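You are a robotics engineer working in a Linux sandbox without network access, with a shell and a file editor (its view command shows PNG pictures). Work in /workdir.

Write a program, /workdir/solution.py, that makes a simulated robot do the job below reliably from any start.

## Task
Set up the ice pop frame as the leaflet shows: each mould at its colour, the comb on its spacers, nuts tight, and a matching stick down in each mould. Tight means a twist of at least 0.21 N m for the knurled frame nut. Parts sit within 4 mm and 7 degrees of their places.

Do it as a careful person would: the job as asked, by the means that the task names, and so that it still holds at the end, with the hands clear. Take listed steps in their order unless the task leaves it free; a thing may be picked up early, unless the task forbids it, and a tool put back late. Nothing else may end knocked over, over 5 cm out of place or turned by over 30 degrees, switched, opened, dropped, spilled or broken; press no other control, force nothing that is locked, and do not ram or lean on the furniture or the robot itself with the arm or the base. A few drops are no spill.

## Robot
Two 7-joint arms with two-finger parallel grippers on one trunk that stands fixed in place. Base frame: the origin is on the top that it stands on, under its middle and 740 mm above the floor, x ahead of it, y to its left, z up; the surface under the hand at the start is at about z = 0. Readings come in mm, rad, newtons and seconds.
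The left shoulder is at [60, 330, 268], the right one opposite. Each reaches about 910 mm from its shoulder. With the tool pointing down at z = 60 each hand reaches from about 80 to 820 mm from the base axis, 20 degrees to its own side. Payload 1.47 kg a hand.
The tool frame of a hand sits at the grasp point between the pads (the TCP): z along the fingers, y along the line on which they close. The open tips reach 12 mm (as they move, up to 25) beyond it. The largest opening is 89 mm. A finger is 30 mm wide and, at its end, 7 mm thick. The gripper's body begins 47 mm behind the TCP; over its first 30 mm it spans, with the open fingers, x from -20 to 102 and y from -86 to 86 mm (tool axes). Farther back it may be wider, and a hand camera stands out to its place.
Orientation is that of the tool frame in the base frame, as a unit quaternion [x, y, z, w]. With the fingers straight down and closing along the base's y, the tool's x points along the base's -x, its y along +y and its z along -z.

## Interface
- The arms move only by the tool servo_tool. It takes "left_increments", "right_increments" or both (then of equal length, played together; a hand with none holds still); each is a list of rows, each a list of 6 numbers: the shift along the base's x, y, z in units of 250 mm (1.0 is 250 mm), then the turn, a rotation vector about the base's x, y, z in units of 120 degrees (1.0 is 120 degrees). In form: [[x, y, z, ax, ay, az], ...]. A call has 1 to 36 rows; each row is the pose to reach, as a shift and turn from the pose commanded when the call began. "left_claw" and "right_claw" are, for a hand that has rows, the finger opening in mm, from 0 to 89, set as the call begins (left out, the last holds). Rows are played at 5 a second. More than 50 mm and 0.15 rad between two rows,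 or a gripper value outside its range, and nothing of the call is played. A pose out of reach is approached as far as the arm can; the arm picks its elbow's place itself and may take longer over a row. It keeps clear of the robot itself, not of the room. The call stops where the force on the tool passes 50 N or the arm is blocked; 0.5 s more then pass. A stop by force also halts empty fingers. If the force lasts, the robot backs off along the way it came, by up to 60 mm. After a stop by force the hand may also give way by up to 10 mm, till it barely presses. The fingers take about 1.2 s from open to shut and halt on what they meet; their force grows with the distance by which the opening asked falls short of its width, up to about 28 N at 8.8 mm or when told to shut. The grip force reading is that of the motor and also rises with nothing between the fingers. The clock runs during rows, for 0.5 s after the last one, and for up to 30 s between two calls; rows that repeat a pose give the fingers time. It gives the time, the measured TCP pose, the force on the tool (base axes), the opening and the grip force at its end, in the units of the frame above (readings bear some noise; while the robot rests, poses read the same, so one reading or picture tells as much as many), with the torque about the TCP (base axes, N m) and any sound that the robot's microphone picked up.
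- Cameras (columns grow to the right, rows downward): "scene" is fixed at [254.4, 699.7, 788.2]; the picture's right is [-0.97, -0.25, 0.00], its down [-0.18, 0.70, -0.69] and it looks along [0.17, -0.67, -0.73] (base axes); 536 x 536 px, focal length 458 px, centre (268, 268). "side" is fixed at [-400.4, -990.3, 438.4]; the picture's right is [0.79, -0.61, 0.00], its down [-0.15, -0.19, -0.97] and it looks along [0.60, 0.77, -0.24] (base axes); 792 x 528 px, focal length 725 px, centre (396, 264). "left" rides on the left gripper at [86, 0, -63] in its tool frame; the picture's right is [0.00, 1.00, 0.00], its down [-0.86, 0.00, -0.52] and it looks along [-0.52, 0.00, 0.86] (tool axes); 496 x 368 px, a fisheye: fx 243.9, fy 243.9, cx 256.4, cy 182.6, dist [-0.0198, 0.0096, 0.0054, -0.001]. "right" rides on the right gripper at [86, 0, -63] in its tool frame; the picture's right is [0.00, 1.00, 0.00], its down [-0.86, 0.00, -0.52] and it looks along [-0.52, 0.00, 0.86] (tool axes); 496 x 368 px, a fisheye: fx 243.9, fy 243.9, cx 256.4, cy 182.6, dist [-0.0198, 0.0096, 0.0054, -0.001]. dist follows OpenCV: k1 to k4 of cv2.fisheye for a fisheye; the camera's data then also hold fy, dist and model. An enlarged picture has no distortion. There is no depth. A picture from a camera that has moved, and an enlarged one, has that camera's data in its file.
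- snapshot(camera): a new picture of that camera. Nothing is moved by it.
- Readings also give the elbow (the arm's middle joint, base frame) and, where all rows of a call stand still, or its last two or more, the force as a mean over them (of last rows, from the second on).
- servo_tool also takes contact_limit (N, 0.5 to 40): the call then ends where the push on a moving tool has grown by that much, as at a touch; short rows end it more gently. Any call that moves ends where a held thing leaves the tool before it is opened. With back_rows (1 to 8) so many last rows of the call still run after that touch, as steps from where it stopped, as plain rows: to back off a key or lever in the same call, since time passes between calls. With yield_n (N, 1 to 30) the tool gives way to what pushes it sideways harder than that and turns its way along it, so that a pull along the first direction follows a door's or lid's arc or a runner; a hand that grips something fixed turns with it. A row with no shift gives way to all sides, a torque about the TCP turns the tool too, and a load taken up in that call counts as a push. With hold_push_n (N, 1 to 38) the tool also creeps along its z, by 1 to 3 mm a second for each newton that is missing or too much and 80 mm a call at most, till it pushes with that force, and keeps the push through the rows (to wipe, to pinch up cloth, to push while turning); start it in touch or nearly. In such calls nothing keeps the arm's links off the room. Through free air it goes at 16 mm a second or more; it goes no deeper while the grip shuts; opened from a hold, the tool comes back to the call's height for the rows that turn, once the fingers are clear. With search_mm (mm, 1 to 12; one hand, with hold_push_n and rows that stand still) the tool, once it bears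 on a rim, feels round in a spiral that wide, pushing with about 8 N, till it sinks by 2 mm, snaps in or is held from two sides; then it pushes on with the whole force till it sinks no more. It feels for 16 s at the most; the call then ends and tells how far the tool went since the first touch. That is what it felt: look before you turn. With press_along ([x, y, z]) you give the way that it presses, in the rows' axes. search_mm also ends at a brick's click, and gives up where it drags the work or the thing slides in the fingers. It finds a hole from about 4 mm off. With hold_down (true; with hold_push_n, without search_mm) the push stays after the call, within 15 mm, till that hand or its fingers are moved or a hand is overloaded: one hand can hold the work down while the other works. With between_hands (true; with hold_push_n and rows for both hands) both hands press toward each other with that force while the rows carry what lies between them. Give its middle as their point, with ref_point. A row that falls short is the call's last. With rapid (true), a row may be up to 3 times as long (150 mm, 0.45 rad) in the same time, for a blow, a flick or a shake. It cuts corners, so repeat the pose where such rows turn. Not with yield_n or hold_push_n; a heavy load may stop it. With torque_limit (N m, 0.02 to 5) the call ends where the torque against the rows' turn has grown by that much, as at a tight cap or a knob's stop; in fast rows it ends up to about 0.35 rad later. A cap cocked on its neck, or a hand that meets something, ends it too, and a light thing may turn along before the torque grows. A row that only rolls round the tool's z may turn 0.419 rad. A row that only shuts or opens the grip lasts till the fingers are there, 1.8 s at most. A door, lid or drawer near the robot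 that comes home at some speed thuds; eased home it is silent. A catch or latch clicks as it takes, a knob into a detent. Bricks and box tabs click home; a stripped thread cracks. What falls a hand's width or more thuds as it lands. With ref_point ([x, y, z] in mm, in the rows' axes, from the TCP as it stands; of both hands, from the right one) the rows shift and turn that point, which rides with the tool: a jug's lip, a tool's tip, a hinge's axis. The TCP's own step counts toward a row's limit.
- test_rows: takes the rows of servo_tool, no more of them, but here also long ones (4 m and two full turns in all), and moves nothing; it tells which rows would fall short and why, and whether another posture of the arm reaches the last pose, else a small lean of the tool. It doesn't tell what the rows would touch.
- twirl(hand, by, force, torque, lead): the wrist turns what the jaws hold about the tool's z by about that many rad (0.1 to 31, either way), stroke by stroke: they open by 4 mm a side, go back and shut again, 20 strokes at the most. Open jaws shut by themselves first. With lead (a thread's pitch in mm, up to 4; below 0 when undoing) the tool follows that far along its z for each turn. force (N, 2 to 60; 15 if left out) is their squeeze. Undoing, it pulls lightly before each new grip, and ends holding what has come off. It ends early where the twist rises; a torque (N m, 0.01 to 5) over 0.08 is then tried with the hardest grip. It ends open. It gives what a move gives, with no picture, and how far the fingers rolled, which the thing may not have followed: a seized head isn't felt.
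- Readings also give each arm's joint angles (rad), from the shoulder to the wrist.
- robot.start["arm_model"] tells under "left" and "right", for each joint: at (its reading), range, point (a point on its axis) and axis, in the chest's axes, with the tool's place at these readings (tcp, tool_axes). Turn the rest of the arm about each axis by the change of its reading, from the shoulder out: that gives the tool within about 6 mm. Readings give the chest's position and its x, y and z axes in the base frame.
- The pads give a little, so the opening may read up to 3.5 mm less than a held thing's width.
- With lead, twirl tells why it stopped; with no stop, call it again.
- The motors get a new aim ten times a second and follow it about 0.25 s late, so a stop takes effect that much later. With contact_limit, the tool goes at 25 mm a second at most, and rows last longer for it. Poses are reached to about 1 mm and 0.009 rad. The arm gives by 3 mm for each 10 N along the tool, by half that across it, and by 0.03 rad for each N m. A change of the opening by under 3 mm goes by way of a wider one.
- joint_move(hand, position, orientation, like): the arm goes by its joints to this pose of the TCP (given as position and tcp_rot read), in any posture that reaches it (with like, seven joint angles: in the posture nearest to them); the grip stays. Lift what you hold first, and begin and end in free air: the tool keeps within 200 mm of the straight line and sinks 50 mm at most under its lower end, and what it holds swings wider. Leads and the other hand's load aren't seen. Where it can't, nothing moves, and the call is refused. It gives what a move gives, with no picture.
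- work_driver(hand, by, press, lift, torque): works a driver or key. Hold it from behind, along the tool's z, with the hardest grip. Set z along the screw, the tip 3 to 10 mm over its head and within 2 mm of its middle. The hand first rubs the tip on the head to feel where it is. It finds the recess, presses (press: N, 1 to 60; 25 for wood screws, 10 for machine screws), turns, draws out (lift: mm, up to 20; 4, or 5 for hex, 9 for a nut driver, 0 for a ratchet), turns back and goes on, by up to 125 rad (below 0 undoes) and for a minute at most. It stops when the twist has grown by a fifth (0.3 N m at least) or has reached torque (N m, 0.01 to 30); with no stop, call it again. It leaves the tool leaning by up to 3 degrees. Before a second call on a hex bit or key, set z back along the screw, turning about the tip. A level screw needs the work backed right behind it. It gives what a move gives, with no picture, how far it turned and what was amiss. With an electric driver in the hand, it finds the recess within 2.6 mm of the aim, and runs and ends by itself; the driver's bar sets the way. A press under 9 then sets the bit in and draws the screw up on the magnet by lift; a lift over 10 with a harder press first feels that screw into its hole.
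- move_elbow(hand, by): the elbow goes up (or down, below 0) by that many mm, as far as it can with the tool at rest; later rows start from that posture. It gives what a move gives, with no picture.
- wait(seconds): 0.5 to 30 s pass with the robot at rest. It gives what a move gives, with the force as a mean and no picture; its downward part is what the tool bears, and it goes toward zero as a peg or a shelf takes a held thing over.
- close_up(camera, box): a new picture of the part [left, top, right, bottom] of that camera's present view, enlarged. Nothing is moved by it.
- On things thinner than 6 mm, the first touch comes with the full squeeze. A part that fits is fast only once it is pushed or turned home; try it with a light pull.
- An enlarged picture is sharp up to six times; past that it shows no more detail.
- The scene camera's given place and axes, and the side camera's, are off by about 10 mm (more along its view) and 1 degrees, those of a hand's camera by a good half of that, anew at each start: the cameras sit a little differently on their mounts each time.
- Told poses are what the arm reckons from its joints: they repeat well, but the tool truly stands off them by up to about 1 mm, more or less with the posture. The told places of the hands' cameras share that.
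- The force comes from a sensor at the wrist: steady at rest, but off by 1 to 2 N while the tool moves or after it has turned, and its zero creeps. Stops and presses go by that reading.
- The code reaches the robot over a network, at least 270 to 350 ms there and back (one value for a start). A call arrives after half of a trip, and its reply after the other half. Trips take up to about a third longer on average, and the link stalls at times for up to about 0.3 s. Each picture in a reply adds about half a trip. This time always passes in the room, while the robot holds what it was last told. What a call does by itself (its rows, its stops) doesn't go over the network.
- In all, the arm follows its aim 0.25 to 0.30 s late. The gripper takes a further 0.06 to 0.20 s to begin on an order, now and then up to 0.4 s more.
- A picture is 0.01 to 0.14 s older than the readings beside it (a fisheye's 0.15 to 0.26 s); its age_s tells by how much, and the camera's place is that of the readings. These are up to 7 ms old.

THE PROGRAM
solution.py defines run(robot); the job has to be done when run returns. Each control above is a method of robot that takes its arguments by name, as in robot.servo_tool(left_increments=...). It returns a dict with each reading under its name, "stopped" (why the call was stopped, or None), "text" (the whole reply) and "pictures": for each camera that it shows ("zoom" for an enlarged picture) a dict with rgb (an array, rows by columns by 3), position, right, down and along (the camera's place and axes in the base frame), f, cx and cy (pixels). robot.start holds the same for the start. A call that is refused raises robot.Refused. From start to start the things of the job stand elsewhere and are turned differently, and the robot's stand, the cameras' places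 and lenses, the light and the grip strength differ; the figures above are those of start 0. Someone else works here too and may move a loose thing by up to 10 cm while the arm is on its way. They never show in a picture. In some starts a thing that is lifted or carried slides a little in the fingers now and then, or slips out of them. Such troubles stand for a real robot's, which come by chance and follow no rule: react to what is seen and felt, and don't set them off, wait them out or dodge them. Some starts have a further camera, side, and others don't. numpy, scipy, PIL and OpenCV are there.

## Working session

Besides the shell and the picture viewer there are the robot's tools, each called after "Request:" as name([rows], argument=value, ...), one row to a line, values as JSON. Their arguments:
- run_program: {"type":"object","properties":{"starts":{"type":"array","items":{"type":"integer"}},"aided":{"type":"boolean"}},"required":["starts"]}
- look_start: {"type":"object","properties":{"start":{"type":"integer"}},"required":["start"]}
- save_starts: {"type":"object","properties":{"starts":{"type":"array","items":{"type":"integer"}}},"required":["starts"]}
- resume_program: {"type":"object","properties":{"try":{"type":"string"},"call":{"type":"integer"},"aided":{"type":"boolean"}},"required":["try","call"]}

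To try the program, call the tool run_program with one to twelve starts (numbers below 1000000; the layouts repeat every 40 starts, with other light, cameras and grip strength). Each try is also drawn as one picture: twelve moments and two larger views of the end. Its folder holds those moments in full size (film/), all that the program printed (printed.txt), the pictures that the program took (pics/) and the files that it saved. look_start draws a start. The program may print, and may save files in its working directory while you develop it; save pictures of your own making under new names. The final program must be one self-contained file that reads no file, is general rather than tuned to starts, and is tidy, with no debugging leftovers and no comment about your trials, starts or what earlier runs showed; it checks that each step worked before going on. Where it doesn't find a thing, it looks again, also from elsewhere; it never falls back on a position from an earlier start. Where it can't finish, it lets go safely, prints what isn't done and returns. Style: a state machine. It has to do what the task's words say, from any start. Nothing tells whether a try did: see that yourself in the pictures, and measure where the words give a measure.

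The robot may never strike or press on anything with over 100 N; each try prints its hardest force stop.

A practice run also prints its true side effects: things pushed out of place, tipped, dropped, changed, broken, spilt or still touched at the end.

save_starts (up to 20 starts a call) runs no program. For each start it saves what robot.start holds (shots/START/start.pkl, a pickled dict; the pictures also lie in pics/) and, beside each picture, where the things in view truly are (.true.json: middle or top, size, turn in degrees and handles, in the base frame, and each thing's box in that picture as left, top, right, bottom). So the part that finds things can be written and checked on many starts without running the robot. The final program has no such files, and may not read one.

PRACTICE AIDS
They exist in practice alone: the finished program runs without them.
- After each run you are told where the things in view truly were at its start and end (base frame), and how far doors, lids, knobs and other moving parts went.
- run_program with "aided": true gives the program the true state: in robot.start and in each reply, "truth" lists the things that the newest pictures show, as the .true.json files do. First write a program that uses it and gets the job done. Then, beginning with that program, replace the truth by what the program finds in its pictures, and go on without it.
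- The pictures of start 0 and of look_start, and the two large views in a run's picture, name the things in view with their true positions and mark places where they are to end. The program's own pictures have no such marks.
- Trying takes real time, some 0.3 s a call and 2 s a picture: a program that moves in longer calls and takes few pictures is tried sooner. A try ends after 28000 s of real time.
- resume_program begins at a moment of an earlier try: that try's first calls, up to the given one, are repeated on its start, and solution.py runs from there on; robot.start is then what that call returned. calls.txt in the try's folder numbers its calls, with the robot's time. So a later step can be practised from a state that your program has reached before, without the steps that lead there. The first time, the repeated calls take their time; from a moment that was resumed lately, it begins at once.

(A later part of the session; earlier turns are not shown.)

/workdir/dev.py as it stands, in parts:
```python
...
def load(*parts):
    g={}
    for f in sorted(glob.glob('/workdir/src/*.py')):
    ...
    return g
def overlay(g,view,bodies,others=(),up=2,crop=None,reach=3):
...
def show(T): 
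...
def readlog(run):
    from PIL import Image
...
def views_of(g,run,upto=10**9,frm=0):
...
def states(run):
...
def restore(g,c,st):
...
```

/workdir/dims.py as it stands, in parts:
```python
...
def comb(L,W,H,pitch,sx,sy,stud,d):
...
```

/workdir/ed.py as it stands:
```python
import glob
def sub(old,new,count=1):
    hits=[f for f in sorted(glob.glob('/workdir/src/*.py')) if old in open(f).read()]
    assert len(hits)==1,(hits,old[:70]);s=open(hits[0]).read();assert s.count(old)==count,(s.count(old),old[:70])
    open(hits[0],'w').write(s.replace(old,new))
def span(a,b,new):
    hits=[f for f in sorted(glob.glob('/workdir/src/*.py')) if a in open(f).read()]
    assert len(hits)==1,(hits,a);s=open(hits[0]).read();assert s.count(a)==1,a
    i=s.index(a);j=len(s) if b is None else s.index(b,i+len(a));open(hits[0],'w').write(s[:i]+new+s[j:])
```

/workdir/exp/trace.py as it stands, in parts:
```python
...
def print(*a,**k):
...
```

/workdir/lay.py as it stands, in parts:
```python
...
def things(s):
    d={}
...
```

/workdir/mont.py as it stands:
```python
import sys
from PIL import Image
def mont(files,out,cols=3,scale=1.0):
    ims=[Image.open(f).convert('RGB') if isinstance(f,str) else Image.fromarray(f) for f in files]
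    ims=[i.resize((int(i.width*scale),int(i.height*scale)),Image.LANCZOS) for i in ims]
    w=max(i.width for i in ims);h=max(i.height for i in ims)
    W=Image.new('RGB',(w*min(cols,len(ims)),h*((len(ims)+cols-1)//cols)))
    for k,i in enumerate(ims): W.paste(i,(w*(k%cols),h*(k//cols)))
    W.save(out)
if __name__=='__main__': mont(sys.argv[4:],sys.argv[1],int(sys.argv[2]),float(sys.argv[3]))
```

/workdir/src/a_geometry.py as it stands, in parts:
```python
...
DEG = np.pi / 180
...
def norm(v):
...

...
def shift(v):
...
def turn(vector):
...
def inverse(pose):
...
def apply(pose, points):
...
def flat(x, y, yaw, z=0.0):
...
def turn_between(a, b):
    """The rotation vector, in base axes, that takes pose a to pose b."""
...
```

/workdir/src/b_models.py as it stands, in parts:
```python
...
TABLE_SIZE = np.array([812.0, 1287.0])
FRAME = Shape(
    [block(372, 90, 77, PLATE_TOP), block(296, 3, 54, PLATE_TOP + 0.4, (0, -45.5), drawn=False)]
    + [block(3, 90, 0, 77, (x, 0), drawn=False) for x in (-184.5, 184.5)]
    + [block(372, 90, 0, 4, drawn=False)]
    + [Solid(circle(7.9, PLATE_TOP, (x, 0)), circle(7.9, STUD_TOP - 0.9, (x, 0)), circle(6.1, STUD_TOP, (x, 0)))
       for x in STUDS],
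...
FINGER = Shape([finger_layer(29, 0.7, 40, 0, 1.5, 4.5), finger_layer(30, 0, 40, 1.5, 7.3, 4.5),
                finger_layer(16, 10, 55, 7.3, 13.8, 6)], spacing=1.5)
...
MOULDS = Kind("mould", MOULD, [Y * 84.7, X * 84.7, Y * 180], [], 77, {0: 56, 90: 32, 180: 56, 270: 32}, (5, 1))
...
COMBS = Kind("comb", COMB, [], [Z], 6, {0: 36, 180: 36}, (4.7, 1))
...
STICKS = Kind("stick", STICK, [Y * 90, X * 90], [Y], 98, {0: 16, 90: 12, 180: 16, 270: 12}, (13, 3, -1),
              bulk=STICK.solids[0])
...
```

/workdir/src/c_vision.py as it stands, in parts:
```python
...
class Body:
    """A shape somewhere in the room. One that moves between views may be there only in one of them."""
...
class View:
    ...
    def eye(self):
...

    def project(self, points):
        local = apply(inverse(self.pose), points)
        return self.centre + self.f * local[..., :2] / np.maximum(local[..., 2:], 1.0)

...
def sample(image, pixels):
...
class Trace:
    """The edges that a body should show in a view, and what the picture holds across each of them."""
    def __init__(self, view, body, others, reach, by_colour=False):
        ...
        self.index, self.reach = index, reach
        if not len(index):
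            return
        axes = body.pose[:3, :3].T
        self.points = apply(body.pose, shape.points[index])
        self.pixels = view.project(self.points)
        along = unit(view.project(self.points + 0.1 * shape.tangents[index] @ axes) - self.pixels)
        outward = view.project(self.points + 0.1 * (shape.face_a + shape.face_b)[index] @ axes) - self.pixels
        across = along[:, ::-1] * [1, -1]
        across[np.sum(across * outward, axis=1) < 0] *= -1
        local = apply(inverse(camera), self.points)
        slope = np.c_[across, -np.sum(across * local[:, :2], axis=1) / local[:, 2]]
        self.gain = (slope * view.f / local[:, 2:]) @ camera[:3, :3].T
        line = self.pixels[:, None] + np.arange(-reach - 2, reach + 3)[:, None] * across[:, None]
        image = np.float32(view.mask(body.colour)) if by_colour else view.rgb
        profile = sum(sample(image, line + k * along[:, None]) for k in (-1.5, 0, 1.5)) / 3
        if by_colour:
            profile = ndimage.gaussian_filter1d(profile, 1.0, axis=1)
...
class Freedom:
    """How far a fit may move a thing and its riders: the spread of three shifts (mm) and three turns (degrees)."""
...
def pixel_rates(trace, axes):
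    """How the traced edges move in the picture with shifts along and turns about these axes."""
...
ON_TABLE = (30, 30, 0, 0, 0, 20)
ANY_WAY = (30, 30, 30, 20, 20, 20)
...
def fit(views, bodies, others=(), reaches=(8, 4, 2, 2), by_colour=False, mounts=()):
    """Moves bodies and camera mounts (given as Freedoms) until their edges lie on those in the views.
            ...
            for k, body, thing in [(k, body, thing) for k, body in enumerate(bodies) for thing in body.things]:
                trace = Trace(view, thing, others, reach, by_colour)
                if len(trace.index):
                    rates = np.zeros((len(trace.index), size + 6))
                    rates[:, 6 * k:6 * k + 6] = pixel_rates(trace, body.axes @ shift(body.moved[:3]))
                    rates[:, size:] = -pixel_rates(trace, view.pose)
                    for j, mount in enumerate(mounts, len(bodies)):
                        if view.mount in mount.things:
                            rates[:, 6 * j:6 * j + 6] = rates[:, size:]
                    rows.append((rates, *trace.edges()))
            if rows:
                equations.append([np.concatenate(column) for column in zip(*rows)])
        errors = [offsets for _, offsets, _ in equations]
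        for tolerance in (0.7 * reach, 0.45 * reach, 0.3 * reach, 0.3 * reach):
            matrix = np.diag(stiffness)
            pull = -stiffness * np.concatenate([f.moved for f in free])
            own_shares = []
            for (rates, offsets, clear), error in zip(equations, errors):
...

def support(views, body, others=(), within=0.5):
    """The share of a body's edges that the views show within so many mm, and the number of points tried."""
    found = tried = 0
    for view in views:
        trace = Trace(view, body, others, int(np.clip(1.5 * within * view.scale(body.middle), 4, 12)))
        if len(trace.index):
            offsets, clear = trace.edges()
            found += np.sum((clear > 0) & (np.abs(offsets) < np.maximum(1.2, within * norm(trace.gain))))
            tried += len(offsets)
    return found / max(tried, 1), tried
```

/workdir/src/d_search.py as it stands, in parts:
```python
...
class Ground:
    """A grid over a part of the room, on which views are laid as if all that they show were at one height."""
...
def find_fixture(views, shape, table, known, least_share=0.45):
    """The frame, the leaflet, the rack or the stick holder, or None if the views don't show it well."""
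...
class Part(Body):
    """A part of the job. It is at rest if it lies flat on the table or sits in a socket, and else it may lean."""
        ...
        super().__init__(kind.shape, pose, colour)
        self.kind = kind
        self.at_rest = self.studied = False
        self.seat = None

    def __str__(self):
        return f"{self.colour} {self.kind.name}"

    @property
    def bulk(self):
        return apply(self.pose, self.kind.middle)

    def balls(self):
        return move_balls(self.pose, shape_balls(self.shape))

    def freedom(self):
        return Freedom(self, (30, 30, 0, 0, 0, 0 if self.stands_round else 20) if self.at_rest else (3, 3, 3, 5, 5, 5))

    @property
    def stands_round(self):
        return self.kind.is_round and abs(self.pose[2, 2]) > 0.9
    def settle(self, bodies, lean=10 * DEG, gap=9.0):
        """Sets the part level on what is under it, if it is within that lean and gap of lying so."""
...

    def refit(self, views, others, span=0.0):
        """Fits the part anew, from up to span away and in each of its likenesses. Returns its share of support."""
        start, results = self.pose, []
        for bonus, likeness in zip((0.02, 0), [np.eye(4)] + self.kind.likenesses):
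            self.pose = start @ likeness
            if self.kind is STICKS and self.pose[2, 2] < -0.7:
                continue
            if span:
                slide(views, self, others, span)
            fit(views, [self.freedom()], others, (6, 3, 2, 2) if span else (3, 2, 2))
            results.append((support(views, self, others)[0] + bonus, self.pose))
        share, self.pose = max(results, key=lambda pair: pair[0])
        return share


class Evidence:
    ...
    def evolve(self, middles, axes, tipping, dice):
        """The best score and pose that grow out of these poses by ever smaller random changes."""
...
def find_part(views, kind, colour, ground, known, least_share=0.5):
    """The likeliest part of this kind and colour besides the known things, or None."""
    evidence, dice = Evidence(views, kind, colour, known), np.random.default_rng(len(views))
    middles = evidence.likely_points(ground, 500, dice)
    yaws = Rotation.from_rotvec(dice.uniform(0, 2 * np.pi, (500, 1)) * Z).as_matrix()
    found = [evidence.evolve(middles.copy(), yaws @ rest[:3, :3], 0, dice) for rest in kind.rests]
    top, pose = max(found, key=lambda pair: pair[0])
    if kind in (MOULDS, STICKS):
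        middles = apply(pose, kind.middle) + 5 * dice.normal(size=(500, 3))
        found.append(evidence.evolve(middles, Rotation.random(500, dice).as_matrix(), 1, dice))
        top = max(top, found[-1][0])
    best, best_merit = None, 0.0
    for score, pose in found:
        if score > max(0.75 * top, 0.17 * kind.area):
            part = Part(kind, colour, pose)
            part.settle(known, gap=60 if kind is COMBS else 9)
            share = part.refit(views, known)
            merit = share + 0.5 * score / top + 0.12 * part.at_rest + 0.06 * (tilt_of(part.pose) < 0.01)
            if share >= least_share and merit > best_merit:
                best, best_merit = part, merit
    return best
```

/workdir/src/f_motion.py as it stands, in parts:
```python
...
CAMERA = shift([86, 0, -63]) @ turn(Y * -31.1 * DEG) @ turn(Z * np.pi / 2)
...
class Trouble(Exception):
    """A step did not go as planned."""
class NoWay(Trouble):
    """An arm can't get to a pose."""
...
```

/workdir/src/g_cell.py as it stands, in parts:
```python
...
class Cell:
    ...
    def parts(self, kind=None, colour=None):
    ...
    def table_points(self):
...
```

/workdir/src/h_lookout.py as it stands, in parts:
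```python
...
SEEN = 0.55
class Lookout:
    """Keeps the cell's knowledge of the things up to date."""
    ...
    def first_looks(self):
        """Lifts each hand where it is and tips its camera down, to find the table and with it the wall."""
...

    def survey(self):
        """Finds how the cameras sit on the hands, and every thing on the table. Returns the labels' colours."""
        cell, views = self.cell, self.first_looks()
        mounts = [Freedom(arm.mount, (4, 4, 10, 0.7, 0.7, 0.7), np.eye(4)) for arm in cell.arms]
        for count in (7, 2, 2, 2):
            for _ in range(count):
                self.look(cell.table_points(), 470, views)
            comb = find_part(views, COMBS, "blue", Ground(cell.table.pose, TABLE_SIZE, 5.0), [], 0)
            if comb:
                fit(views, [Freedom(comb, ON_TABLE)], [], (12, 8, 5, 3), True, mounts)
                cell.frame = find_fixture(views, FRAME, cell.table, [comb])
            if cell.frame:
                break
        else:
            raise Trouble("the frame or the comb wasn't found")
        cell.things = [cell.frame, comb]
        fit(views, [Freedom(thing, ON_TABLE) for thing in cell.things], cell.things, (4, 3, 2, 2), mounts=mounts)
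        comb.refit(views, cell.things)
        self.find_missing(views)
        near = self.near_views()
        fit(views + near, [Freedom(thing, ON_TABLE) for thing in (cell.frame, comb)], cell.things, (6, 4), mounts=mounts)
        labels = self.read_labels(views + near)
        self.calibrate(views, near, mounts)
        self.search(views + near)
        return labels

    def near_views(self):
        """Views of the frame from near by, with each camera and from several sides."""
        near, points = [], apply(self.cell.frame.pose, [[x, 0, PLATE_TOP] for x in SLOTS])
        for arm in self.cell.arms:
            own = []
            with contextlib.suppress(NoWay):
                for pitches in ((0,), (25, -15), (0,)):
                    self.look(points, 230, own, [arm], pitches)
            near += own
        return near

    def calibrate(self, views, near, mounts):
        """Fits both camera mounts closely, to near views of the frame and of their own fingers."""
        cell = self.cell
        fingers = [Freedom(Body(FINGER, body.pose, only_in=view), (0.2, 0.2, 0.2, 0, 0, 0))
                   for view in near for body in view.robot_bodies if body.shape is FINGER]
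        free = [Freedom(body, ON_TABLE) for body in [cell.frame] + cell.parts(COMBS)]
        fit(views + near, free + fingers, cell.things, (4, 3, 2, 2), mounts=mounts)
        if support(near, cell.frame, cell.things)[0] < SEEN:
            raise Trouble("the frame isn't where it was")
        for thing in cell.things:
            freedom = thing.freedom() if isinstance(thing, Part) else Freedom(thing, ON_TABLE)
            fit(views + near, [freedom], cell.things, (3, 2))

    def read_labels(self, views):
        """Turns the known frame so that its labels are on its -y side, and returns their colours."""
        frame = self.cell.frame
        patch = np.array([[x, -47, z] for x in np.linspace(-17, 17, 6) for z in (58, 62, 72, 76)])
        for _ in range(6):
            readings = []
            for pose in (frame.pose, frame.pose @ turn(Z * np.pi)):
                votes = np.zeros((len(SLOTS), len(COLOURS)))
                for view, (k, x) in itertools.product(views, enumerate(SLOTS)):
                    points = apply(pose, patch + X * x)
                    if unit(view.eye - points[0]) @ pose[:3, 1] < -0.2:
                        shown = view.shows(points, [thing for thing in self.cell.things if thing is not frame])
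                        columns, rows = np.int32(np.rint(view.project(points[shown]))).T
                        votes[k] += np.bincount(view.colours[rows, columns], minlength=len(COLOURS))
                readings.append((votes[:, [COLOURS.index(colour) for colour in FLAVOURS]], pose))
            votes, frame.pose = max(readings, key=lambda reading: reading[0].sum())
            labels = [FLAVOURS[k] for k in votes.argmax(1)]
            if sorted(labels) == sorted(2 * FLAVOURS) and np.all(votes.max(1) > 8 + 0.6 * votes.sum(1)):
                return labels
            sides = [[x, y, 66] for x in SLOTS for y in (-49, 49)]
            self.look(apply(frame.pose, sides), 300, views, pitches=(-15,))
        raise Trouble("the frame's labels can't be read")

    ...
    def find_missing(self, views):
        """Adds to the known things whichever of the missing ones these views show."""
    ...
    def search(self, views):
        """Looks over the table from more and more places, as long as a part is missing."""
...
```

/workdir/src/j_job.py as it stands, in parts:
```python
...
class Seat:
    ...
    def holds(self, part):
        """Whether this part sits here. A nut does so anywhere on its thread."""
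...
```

```bash
cd /workdir && cat > e2.py <<'E'
from ed import *
sub('''        across = along[:, ::-1] * [1, -1]
''','''        self.across = across = along[:, ::-1] * [1, -1]
''')
sub('''def support(views, body, others=(), within=0.5):''','''def shift_mount(mount, views):
    """Shifts a hand camera's mount to where the outlines of its fingers are dark inside and lighter outside."""
    mount.pose, votes = np.eye(4), 0
    moves = np.array(list(itertools.product(range(-16, 17), range(-16, 17), range(-26, 27, 2))), np.float32)
    for view in (view for view in views if view.mount is mount):
        shade = np.log(view.rgb.max(2) + 20)
        for finger in view.fingers:
            trace = Trace(view, finger, [], 1, by_colour=True)
            local = np.float32(apply(inverse(view.pose), trace.points[::2])) - moves[:, None]
            pixels, step = view.centre + view.f * local[..., :2] / local[..., 2:], 2 * trace.across[::2]
            votes = votes + np.tanh(3 * (sample(shade, pixels + step) - sample(shade, pixels - step))).sum(1)
    mount.pose = shift(moves[np.argmax(votes)])


def support(views, body, others=(), within=0.5):''')
sub('''    def project(self, points):''','''    @property
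    def fingers(self):
        return [Body(FINGER, body.pose, "dark", only_in=self) for body in self.robot_bodies if body.shape is FINGER]

    def project(self, points):''')
E
python3 e2.py; cat > d25.py <<'E'
from dev import *
import sys,time,os
g=load();globals().update(g)
for run in sorted(glob.glob('runs/02[12]_*'))+sorted(glob.glob('runs/012_*')):
    if not os.path.exists(run+'/states.pkl'): continue
    st=states(run)[0];ns=[e[0] for e in readlog(run) if e[1]=='close_up'];c,V=views_of(g,run,ns[8]);out=[]
    for a,true in zip(c.arms,st[3]):
        own=[v for v in V if v.arm is a];t=time.time()
        shift_mount(a.mount,V);t=time.time()-t
        s=np.mean([support([v],f,[])[0] for v in own for f in v.fingers])
        tips=apply(inverse(CAMERA),[[0,-44,12],[0,44,12]]);d=apply(inverse(a.mount.pose),tips)-apply(inverse(true),tips)
        a.mount.pose=true;s2=np.mean([support([v],f,[])[0] for v in own for f in v.fingers])
        out.append('%s %s %.2f/%.2f'%(true[:3,3].round(0),d.mean(0).round(1),s,s2))
    print(run[5:],*out,'%.1f'%t)
E
python3 d25.py
```

```text
021_start0 [ 0.  2. -7.] [ 0.1 -0.  -1.4] 0.52/0.53 [-1.  0. 16.] [ 0.3 -0.3  0.2] 0.63/0.66 0.6
021_start15 [-1.  3.  6.] [ 0.  -0.8 -0.7] 0.66/0.63 [-1.  3. -1.] [ 0.3  0.7 -1.2] 0.52/0.57 0.7
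021_start3 [ -9.  -2. -12.] [-0.2 -0.1 -0.1] 0.70/0.67 [ 8. -5.  4.] [-0.   0.1 -1.4] 0.52/0.61 0.7
021_start33 [ 1.  3. -6.] [-0.1 -1.  -0.1] 0.60/0.54 [-1.  1. 15.] [-0.4 -0.5 -0.6] 0.61/0.59 0.5
022_start42 [-11.  -0.  -5.] [-0.4 -1.1 -0.5] 0.61/0.57 [7. 5. 2.] [ 0.1 -0.7  0.4] 0.63/0.63 0.7
022_start43 [-2. -4.  8.] [-1.8  0.5  4.3] 0.55/0.37 [-2.  2.  3.] [-0.3 -0.4 -0.7] 0.56/0.59 0.8
022_start45 [-1. -3.  4.] [ 0.3 -0.4  1.8] 0.58/0.54 [3. 0. 2.] [ 0.3 -0.8  0.1] 0.62/0.54 0.4
022_start46 [ 2. -5. -1.] [ 0.4  0.  -0.5] 0.56/0.65 [-3. -1. -1.] [-0.5 -0.7 -0.9] 0.66/0.54 0.7
022_start47 [-3.  5. 13.] [-0.7  0.3  0.8] 0.54/0.44 [-7. -5.  5.] [ 0.6 -0.3 -0.4] 0.52/0.49 0.7
022_start50 [  3.  -4. -10.] [ 0.4 -0.1 -2.1] 0.42/0.49 [-2. -2. -7.] [-1.1 -0.7 -2.3] 0.50/0.56 0.7
022_start52 [-2. -4. -6.] [-0.2 -0.3  0.3] 0.60/0.61 [ 1. -1.  6.] [-0.1 -0.4 -2.2] 0.50/0.60 0.7
022_start54 [-2.  3. -2.] [-0.7 -1.4 -0.3] 0.63/0.56 [ -1.   1. -14.] [ 0.6 -0.6 -1.6] 0.54/0.59 0.7
022_start56 [ 1. -1. -3.] [ 0.3 -0.6 -0.8] 0.57/0.58 [ 1.  2. 11.] [-0.4 -0.4  0.7] 0.69/0.63 0.9
022_start61 [0. 9. 6.] [-0.3  0.5  0.1] 0.55/0.61 [ 3. -4. -4.] [ 0.2 -1.1 -0.1] 0.53/0.53 0.7
022_start67 [ 0. -1. -0.] [ 0.1 -1.2  0.1] 0.57/0.55 [-5.  9. 10.] [-0.5 -1.  -0.3] 0.62/0.52 0.8
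022_start72 [ 3. -5. -7.] [ 0.7 -1.2 -0.7] 0.56/0.61 [ -2.  -1. -10.] [ 0.  -0.3 -2.2] 0.48/0.59 0.7
012_start15 [1. 1. 5.] [ 0.7 -2.3 -0.9] 0.59/0.41 [-1.  3. -1.] [ 0.3 -0.5 -1.4] 0.56/0.53 0.8
012_start16 [9. 3. 1.] [-0.1 -1.7 -0.5] 0.57/0.55 [-2.  1. -4.] [-1.1 -0.1  0.1] 0.60/0.56 0.7
012_start25 [ 2. -3.  7.] [-1.2  0.2  0.9] 0.54/0.40 [-0.  2.  2.] [-0.3 -2.3 -0.2] 0.56/0.31 0.4
012_start3 [-11.  -4. -11.] [-1.3 -1.   0.5] 0.62/0.41 [ 8. -6.  5.] [ 0.4 -0.2  1. ] 0.63/0.58 0.8
012_start32 [ 3. -3. -5.] [ 1.9 -0.   1.1] 0.59/0.29 [-3. -0.  4.] [ 0.5 -0.1  0.2] 0.61/0.53 0.7
012_start33 [ 0.  3. -7.] [-0.7 -1.5 -0.5] 0.62/0.43 [ 1.  1. 15.] [ 1.  -0.7 -0.8] 0.67/0.40 0.4
```

```bash
cd /workdir && cat > e3.py <<'E'
from ed import *
sub('''                            rates[:, 6 * j:6 * j + 6] = rates[:, size:]
''','''                            rates[:, 6 * j:6 * j + 6] = -pixel_rates(trace, view.told @ mount.axes)
''')
span('''    def survey(self):
        """Finds how''','''    def near_views''','''    def survey(self):
        """Finds how the cameras sit on the hands, and every thing on the table. Returns the labels' colours."""
        cell, frame = self.cell, None
        views = [] if cell.table else self.first_looks()
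        for count in (9, 11, 13, 15):
            while len(views) < count:
                self.look(cell.table_points(), 470, views)
            for arm in cell.arms:
                shift_mount(arm.mount, views)
            if comb := find_part(views, COMBS, "blue", Ground(cell.table.pose, TABLE_SIZE, 5.0), [], 0):
                fit(views, [Freedom(comb, ON_TABLE)], [], (12, 8, 5, 3), True, self.mount_freedoms(0.1))
                if frame := find_fixture(views, FRAME, cell.table, [comb]):
                    break
        else:
            raise Trouble("the frame or the comb wasn't found")
        cell.frame, cell.things = frame, [frame, comb]
        self.calibrate(views, (4, 3, 2, 2))
        comb.refit(views, cell.things)
        self.find_missing(views)
        near = self.near_views()
        views += near
        self.calibrate(views, (6, 4))
        labels = self.read_labels(views)
        self.calibrate(views, (4, 3, 2, 2))
        if any(support([view for view in near if view.mount is one.mount], frame, cell.things)[0] < SEEN for one in near):
            raise Trouble("the frame isn't where it was")
        for thing in cell.things:
            fit(views, [thing.freedom() if isinstance(thing, Part) else Freedom(thing, ON_TABLE)], cell.things, (3, 2))
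        self.search(views)
        return labels

''')
span('''    def calibrate(self, views, near, mounts):''','''    def read_labels''','''    def mount_freedoms(self, spread):
        """Lets each camera turn about its hand's TCP, and shift by about so many mm."""
        return [Freedom(arm.mount, (spread, spread, 2 * spread, 0.7, 0.7, 0.7), shift(inverse(CAMERA)[:3, 3]))
                for arm in self.cell.arms]

    def calibrate(self, views, reaches):
        """Fits both camera mounts closely, to views of the frame, the comb and their own fingers."""
        cell = self.cell
        free = [Freedom(body, ON_TABLE) for body in [cell.frame] + cell.parts(COMBS)]
        free += [Freedom(finger, (0.2, 0.2, 0.2, 0, 0, 0)) for view in views[-6:] for finger in view.fingers]
        fit(views, free, cell.things, reaches, mounts=self.mount_freedoms(1.5))

''')
E
python3 e3.py; cat > d23.py <<'E'
from dev import *
import sys,time
g=load();globals().update(g)
for run in sys.argv[1:]:
    st=states(run)[0];c,V=views_of(g,run,st[0]);Lk=Lookout(c);t=time.time()
    restore(g,c,st);c.things=[];c.frame=None
    for a in c.arms: a.mount.pose=np.eye(4)
    Q=list(V)
    def look(points,far,views,*a,**k):
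        if not Q: raise NoWay('out of views')
        views.append(Q.pop(0))
    Lk.look=look
    try: lab=Lk.survey()
    except Trouble as e: print('  TROUBLE',e)
    tips=apply(inverse(CAMERA),[0,0,60])
    print(run[5:],*['%s %s fr %.2f'%((apply(inverse(a.mount.pose),tips)-apply(inverse(m),tips)).round(1),(turn_between(a.mount.pose,m)/DEG).round(2),support([v for v in V[9:15] if v.arm is a],c.frame,c.things)[0]) for a,m in zip(c.arms,st[3])],len(c.things),len(Q),'%.0fs'%(time.time()-t),flush=True)
E
(python3 d23.py runs/022_start{43,42,45,46,47,50} > v/o1.txt &  python3 d23.py runs/022_start{52,54,56,61,67,72} > v/o2.txt; wait); cat v/o1.txt v/o2.txt
```

```text
022_start43 [-1.5  0.8  5.7] [-0.24 -0.13  0.03] fr 0.83 [-0.2 -0.1  0.1] [-0.05  0.04  0.03] fr 0.86 21 15 27s
022_start42 [ 0.1 -0.2  0.1] [-0.03 -0.02 -0.02] fr 0.82 [-0.2 -0.  -0.1] [-0.01  0.04  0.01] fr 0.81 21 0 22s
022_start45 [ 0. -0.  0.] [-0.   -0.   -0.01] fr 0.79 [-0.  -0.1  0.1] [-0.01  0.   -0.01] fr 0.85 21 0 22s
022_start46 [-0.  0.  0.] [-0.  0.  0.] fr 0.85 [ 0. -0. -0.] [-0. -0.  0.] fr 0.84 21 0 24s
022_start47 [ 0. -0. -0.] [-0.  0.  0.] fr 0.72 [0. 0. 0.] [ 0.   -0.01  0.  ] fr 0.66 21 0 23s
022_start50 [-0.1  0.1 -0.1] [ 0.02  0.03 -0.03] fr 0.88 [-0.1 -0.1 -0. ] [-0.02  0.02 -0.02] fr 0.85 21 0 23s
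022_start52 [0. 0. 0.] [ 0. -0.  0.] fr 0.85 [-0.  -0.1 -0. ] [-0.01  0.01  0.01] fr 0.78 21 0 28s
022_start54 [ 0. -0.  0.] [-0.01 -0.01  0.01] fr 0.86 [-0.1 -0.1  0.1] [-0.    0.01  0.01] fr 0.69 21 0 22s
022_start56 [ 0. -0. -0.] [-0.02 -0.02 -0.  ] fr 0.85 [-0.  -0.1  0. ] [-0.02  0.01  0.02] fr 0.82 21 0 20s
022_start61 [ 0. -0. -0.] [-0.01 -0.01 -0.03] fr 0.77 [-0.1 -0.3 -0. ] [-0.07  0.02 -0.01] fr 0.79 21 0 23s
022_start67 [-0.  -0.1  0. ] [-0.01  0.01  0.01] fr 0.88 [-0.1 -0.3 -0.1] [-0.03  0.01  0.  ] fr 0.80 21 0 23s
022_start72 [-0. -0.  0.] [-0.  0. -0.] fr 0.87 [0. 0. 0.] [ 0.  0. -0.] fr 0.82 21 0 23s
```

```bash
cd /workdir && grep -n "TROUBLE\|survey\|== green mould" runs/022_start46/notes.txt | cut -c1-250; cat > d26.py <<'E'
from dev import *
import sys,time
g=load();globals().update(g)
ims=[]
for run,ns in (('runs/022_start72',(111,140,158,186,215)),):
  for n in ns:
    S=states(run);st=[s for s in S if s[0]<n-5][-1];c,V=views_of(g,run,n,st[0]+1);restore(g,c,st)
    part=[p for p in c.parts() if not p.at_rest][0];size=130+2*part.shape.radius;c.things.remove(part)
    s0=support(V,part,c.things)
    f=find_part(V,part.kind,part.colour,Ground(flat(*part.bulk[:2],0),(size,size),3.0),c.things,0)
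    print(n,len(V),show(part.pose),'%.2f %d'%s0,f and (show(f.pose),'%.2f'%support(V,f,c.things)[0]),'%.2f'%part.refit(V,c.things),show(part.pose))
    if n in(111,140): ims+=[overlay(g,v,[f],c.things) for v in V]
mont(ims,'v/a.png',6,.33)
E
python3 d26.py
```

```text
1: 49    94 survey cpu 23 (359.4 18.5 0.0|0.0 -0.0 99.2) (2.4 -4.6 -1.0|0.7 -0.5 -0.0) (-2.9 -0.7 -1.2|0.5 0.0 -0.5) missing 0 [] ['green mould(402.4 275.2 7.8|-9.3 -45.8 69.5)']
35:124   220 == green mould (159.6 434.6 0.0|0.0 0.0 153.8) left w56/70 p20 r0 cost 10.4 -> green mould at +72 mm cpu 0.1
43:141   248 TROUBLE choose no green mould is in sight
47:159   274 TROUBLE choose no green mould is in sight
51:177   300 TROUBLE choose no green mould is in sight
55:195   325 TROUBLE choose no green mould is in sight
59:213   350 == green mould (404.7 273.2 6.4|9.3 45.6 -111.0) left w56/70 p-30 r0 cost 7.2 -> (470.8 122.3 0.0|0.0 0.0 -120.0) cpu 0.8
65:229   375 == green mould (470.9 121.8 0.0|-0.0 -0.0 -119.5) left w56/70 p0 r0 cost 0.7 -> green mould at -24 mm cpu 0.0
122:345   704 TROUBLE travel left hand would fall short: row 6, 7, 8, 9, 10, 11, 12 (row 6: the arm would meet the other arm; short by 43.0 mm and 0.052 rad; another posture of the arm reaches the last pose)
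123:345   704 TROUBLE carry left hand would fall short: row 6, 7, 8, 9, 10, 11, 12 (row 6: the arm would meet the other arm; short by 43.0 mm and 0.052 rad; another posture of the arm reaches the last pose)Traceback (most recent call last):
  File "/workdir/d26.py", line 8, in <module>
    part=[p for p in c.parts() if not p.at_rest][0];size=130+2*part.shape.radius;c.things.remove(part)
         ~~~~~~~~~~~~~~~~~~~~~~~~~~~~~~~~~~~~~~~^^^
IndexError: list index out of range
```

View /workdir/v/a.png

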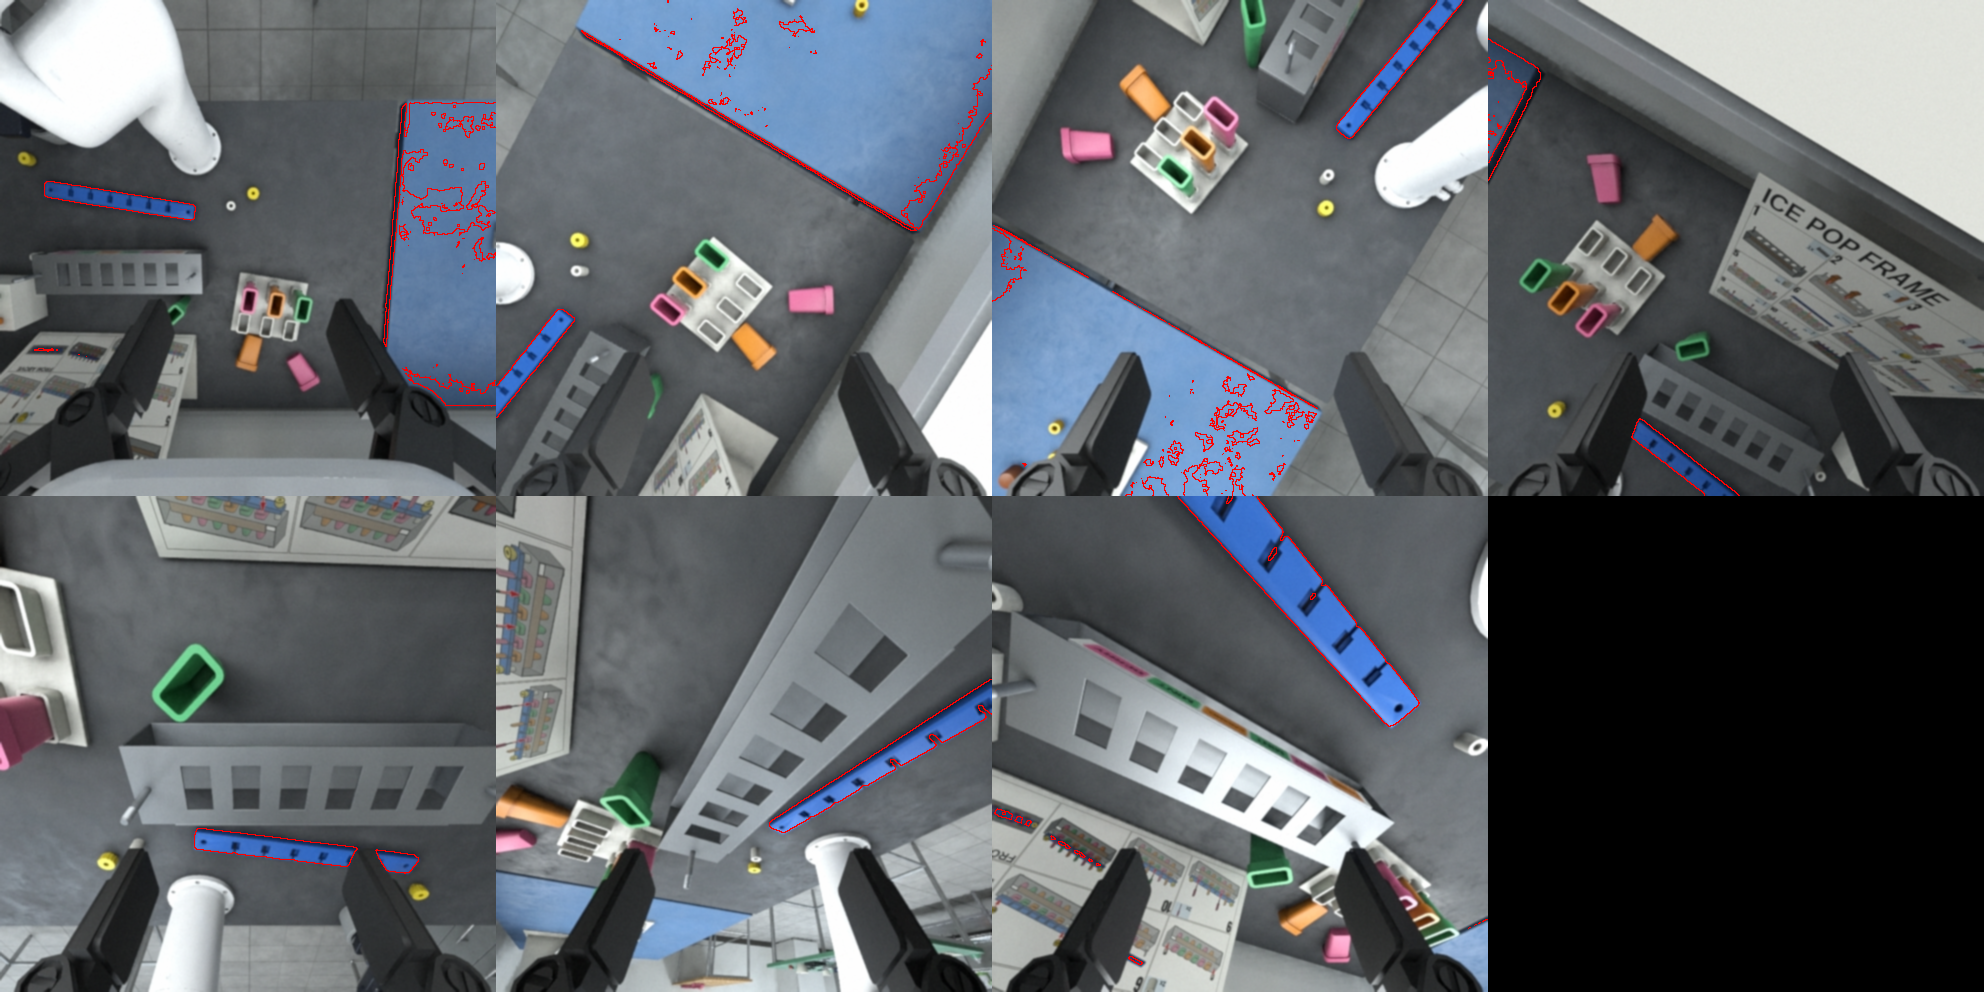

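```bash
cd /workdir && sed -i 's/st=\[s for s in S if s\[0\]<n-5\]\[-1\]/st=[s for s in S if s[0]<n-3 and any(b[3] is not None and not b[3] for b in s[2])][-1]/' d26.py && python3 - <<'E'
from dev import *
print([(s[0],s[1],len(s[2])) for s in states('runs/022_start72') if 80<s[0]<216])
E
sed -i 's/(111,140,158,186,215)/(93,140,158,186,215)/; s/(111,140)/(93,140)/' d26.py; python3 d26.py
```

```text
[(81, 'lower', 22), (83, 'release', 22), (84, 'check', 22), (93, 'choose', 21), (93, 'choose', 21), (97, 'approach', 21), (99, 'grip', 21), (105, 'carry', 21), (107, 'aim', 21), (108, 'lower', 21), (110, 'release', 21), (111, 'check', 21), (129, 'recover', 22), (140, 'choose', 21), (149, 'recover', 22), (158, 'choose', 21), (178, 'recover', 22), (186, 'choose', 21), (206, 'recover', 22), (215, 'choose', 22), (215, 'choose', 22)]
93 3 (318.5 188.3 5.7 | 6.94 20.75 -75.74) 0.62 851 ('(315.9 166.0 0.0 | -0.00 -0.00 -46.46)', '0.20') 0.75 (319.4 187.5 5.3 | 7.30 19.86 -75.63)
140 3 (317.9 189.2 8.1 | -3.20 -21.39 94.90) 0.31 816 ('(312.7 172.5 0.0 | 0.00 0.00 117.31)', '0.18') 0.41 (318.4 188.1 7.3 | -3.96 -20.29 96.62)
158 3 (297.7 146.7 77.8 | -143.11 -31.25 -1.97) 0.23 787 ('(317.8 188.8 7.2 | -7.15 -20.28 104.30)', '0.42') 0.27 (297.9 147.3 78.3 | -144.65 -30.96 -1.32)
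186 3 (320.7 181.8 3.5 | -7.57 -15.30 104.16) 0.48 850 ('(319.2 188.7 5.5 | 7.34 20.35 -75.75)', '0.73') 0.83 (319.2 187.2 5.2 | -7.04 -19.42 103.99)
215 3 (320.8 195.3 7.4 | 5.03 28.46 -85.42) 0.31 785 ('(318.5 188.0 6.2 | 5.14 22.11 -80.03)', '0.41') 0.38 (319.4 194.5 7.1 | 3.70 27.87 -86.39)
```

```bash
cd /workdir && cat > d27.py <<'E'
from dev import *
import sys,time
g=load();globals().update(g)
_rng=np.random.default_rng
for run,col,ns in (('runs/022_start72','pink',(93,129,140,149,158,178,186,206,215)),('runs/022_start46','green',(124,150,159,168,177,186,195,204,213)))[int(sys.argv[1]):][:1]:
  S=states(run);c,V=views_of(g,run,0);restore(g,c,[s for s in S if s[0]==ns[-1]][-1]);true=[p for p in c.parts() if not p.at_rest][0]
  for n in (S[0][0],)+ns:
    st=([s for s in S if s[0]<n-3] or [None])[-1];c,V=views_of(g,run,n,st[0]+1 if st else 0);restore(g,c,st or S[0]);V=V[:3] if st else V[:9]
    c.things=[p for p in c.things if getattr(p,'at_rest',True)];out=[];t=time.time()
    close=V[0].f>400
    for seed in range(5):
        np.random.default_rng=lambda k:_rng(k+100*seed)
        f=find_part(V,MOULDS,col,Ground(flat(*true.bulk[:2],0),(230,230),3.0) if close else Ground(c.table.pose,TABLE_SIZE,5.),c.things)
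        out.append('-' if not f else '%.0f/%.0f/%.2f'%(norm(f.bulk-true.bulk),min(norm(turn_between(f.pose@turn(Z*a),true.pose)) for a in(0,np.pi))/DEG,support(V,f,c.things)[0]))
    print(n,close,*out,'%.1fs'%((time.time()-t)/5),flush=True)
E
cat > e4.py <<'E'
from ed import *
span('''    if kind in (MOULDS, STICKS):
        middles = apply(pose''','''            merit = share''','''    for _ in range(5 * (kind in (MOULDS, STICKS))):
        middles = apply(pose, kind.middle) + 5 * dice.normal(size=(500, 3))
        found.append(evidence.evolve(middles, Rotation.random(500, dice).as_matrix(), 1, dice))
    top = max(score for score, _ in found)
    best, best_merit = None, 0.0
    for score, pose in found:
        if score > max(0.75 * top, 0.17 * kind.area):
            part = Part(kind, colour, pose)
            part.settle(known, gap=60 if kind is COMBS else 9)
            part.close_in(views, known)
            share = part.refit(views, known)
''')
sub('''    def refit(self, views, others, span=0.0):''','''    def close_in(self, views, others):
        """Fits the part roughly, by the outline of its colour, from a few mm and degrees away."""
        scale = max(view.scale(self.bulk) * view.holds(view.project(self.bulk)) for view in views)
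        if scale > 1.5 or not self.at_rest:
            reaches = np.clip(np.int32(scale * np.array([8, 6, 4, 3, 2, 2])), 3, 24)
            fit(views, [self.freedom() if self.at_rest else Freedom(self, ANY_WAY)], others, reaches, by_colour=True)

    def refit(self, views, others, span=0.0):''')
E
(python3 d27.py 0 > v/o1.txt & python3 d27.py 1 > v/o2.txt; wait); cat v/o1.txt v/o2.txt; python3 e4.py; echo; (python3 d27.py 0 > v/o1.txt & python3 d27.py 1 > v/o2.txt; wait); cat v/o1.txt v/o2.txt
```

```text
52 False 2/1/0.78 1/0/0.79 2/1/0.78 2/1/0.77 2/2/0.76 1.0s
93 True - 2/1/0.56 1/1/0.77 - - 0.3s
129 False - - - - - 0.4s
140 True 1/1/0.69 1/1/0.81 - - 2/2/0.49 0.4s
149 False 6/152/0.59 7/160/0.49 5/6/0.81 6/160/0.50 4/151/0.54 0.4s
158 True 2/0/0.55 1/1/0.73 - 1/1/0.88 2/3/0.52 0.3s
178 False - - - - - 0.4s
186 True - 2/4/0.55 - - - 0.3s
206 False - - - 6/160/0.49 - 0.5s
215 True - 0/0/0.79 - - - 0.3s
49 False 3/3/0.81 3/2/0.81 3/2/0.81 3/3/0.81 3/3/0.82 0.8s
124 True - 3/0/0.83 - 4/9/0.49 3/10/0.51 0.4s
150 False 4/4/0.61 3/1/0.77 - 4/8/0.54 3/1/0.77 0.3s
159 True - - 3/1/0.72 - 3/1/0.78 0.4s
168 False 3/1/0.84 3/1/0.84 5/10/0.53 3/1/0.84 5/10/0.61 0.3s
177 True - - - - - 0.3s
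186 False 3/1/0.83 3/1/0.83 6/10/0.54 3/1/0.84 7/9/0.52 0.3s
195 True 3/0/0.89 - 3/3/0.50 - - 0.3s
204 False 3/1/0.85 4/2/0.57 4/17/0.52 4/4/0.61 3/1/0.86 0.3s
213 True 2/4/0.71 - - 2/2/0.83 0/1/0.60 0.3s

52 False 1/0/0.79 1/0/0.79 1/0/0.79 1/0/0.79 1/0/0.79 2.4s
93 True 1/1/0.76 1/1/0.76 1/1/0.76 1/1/0.76 1/1/0.76 0.9s
129 False 19/31/0.64 22/165/0.48 19/31/0.63 19/31/0.62 20/33/0.64 1.0s
140 True 1/1/0.82 1/1/0.82 1/1/0.82 1/1/0.82 1/1/0.82 1.0s
149 False 29/138/0.71 4/6/0.88 4/6/0.90 29/138/0.69 27/139/0.61 1.1s
158 True 1/0/0.78 1/0/0.77 1/0/0.78 1/0/0.78 1/0/0.78 1.0s
178 False 11/16/0.78 - - 11/16/0.78 7/165/0.51 0.9s
186 True 1/1/0.80 1/1/0.80 1/1/0.80 1/1/0.80 1/1/0.80 0.9s
206 False 9/161/0.54 - 9/162/0.52 13/20/0.65 9/162/0.53 1.0s
215 True 0/0/0.81 0/0/0.81 0/0/0.81 0/0/0.81 0/0/0.81 0.8s
49 False 3/3/0.81 3/3/0.80 3/3/0.81 3/3/0.81 3/3/0.80 2.2s
124 True 3/0/0.84 3/0/0.83 3/0/0.83 3/0/0.84 3/0/0.83 1.0s
150 False 4/1/0.76 4/1/0.76 4/1/0.76 4/1/0.76 4/1/0.76 0.9s
159 True 3/0/0.84 3/0/0.84 3/0/0.84 3/0/0.84 3/0/0.84 1.0s
168 False 3/1/0.83 3/1/0.83 3/1/0.84 3/1/0.82 3/1/0.82 0.9s
177 True 2/0/0.88 2/0/0.88 2/0/0.88 2/0/0.88 2/0/0.88 0.9s
186 False 3/1/0.82 3/1/0.84 3/1/0.81 3/1/0.82 3/1/0.82 0.9s
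195 True 2/0/0.88 2/0/0.89 2/0/0.89 2/0/0.88 2/0/0.88 0.9s
204 False 4/1/0.85 3/1/0.85 4/1/0.85 3/1/0.85 4/1/0.85 0.9s
213 True 2/0/0.85 2/0/0.85 2/0/0.85 2/0/0.85 2/0/0.85 0.9s
```

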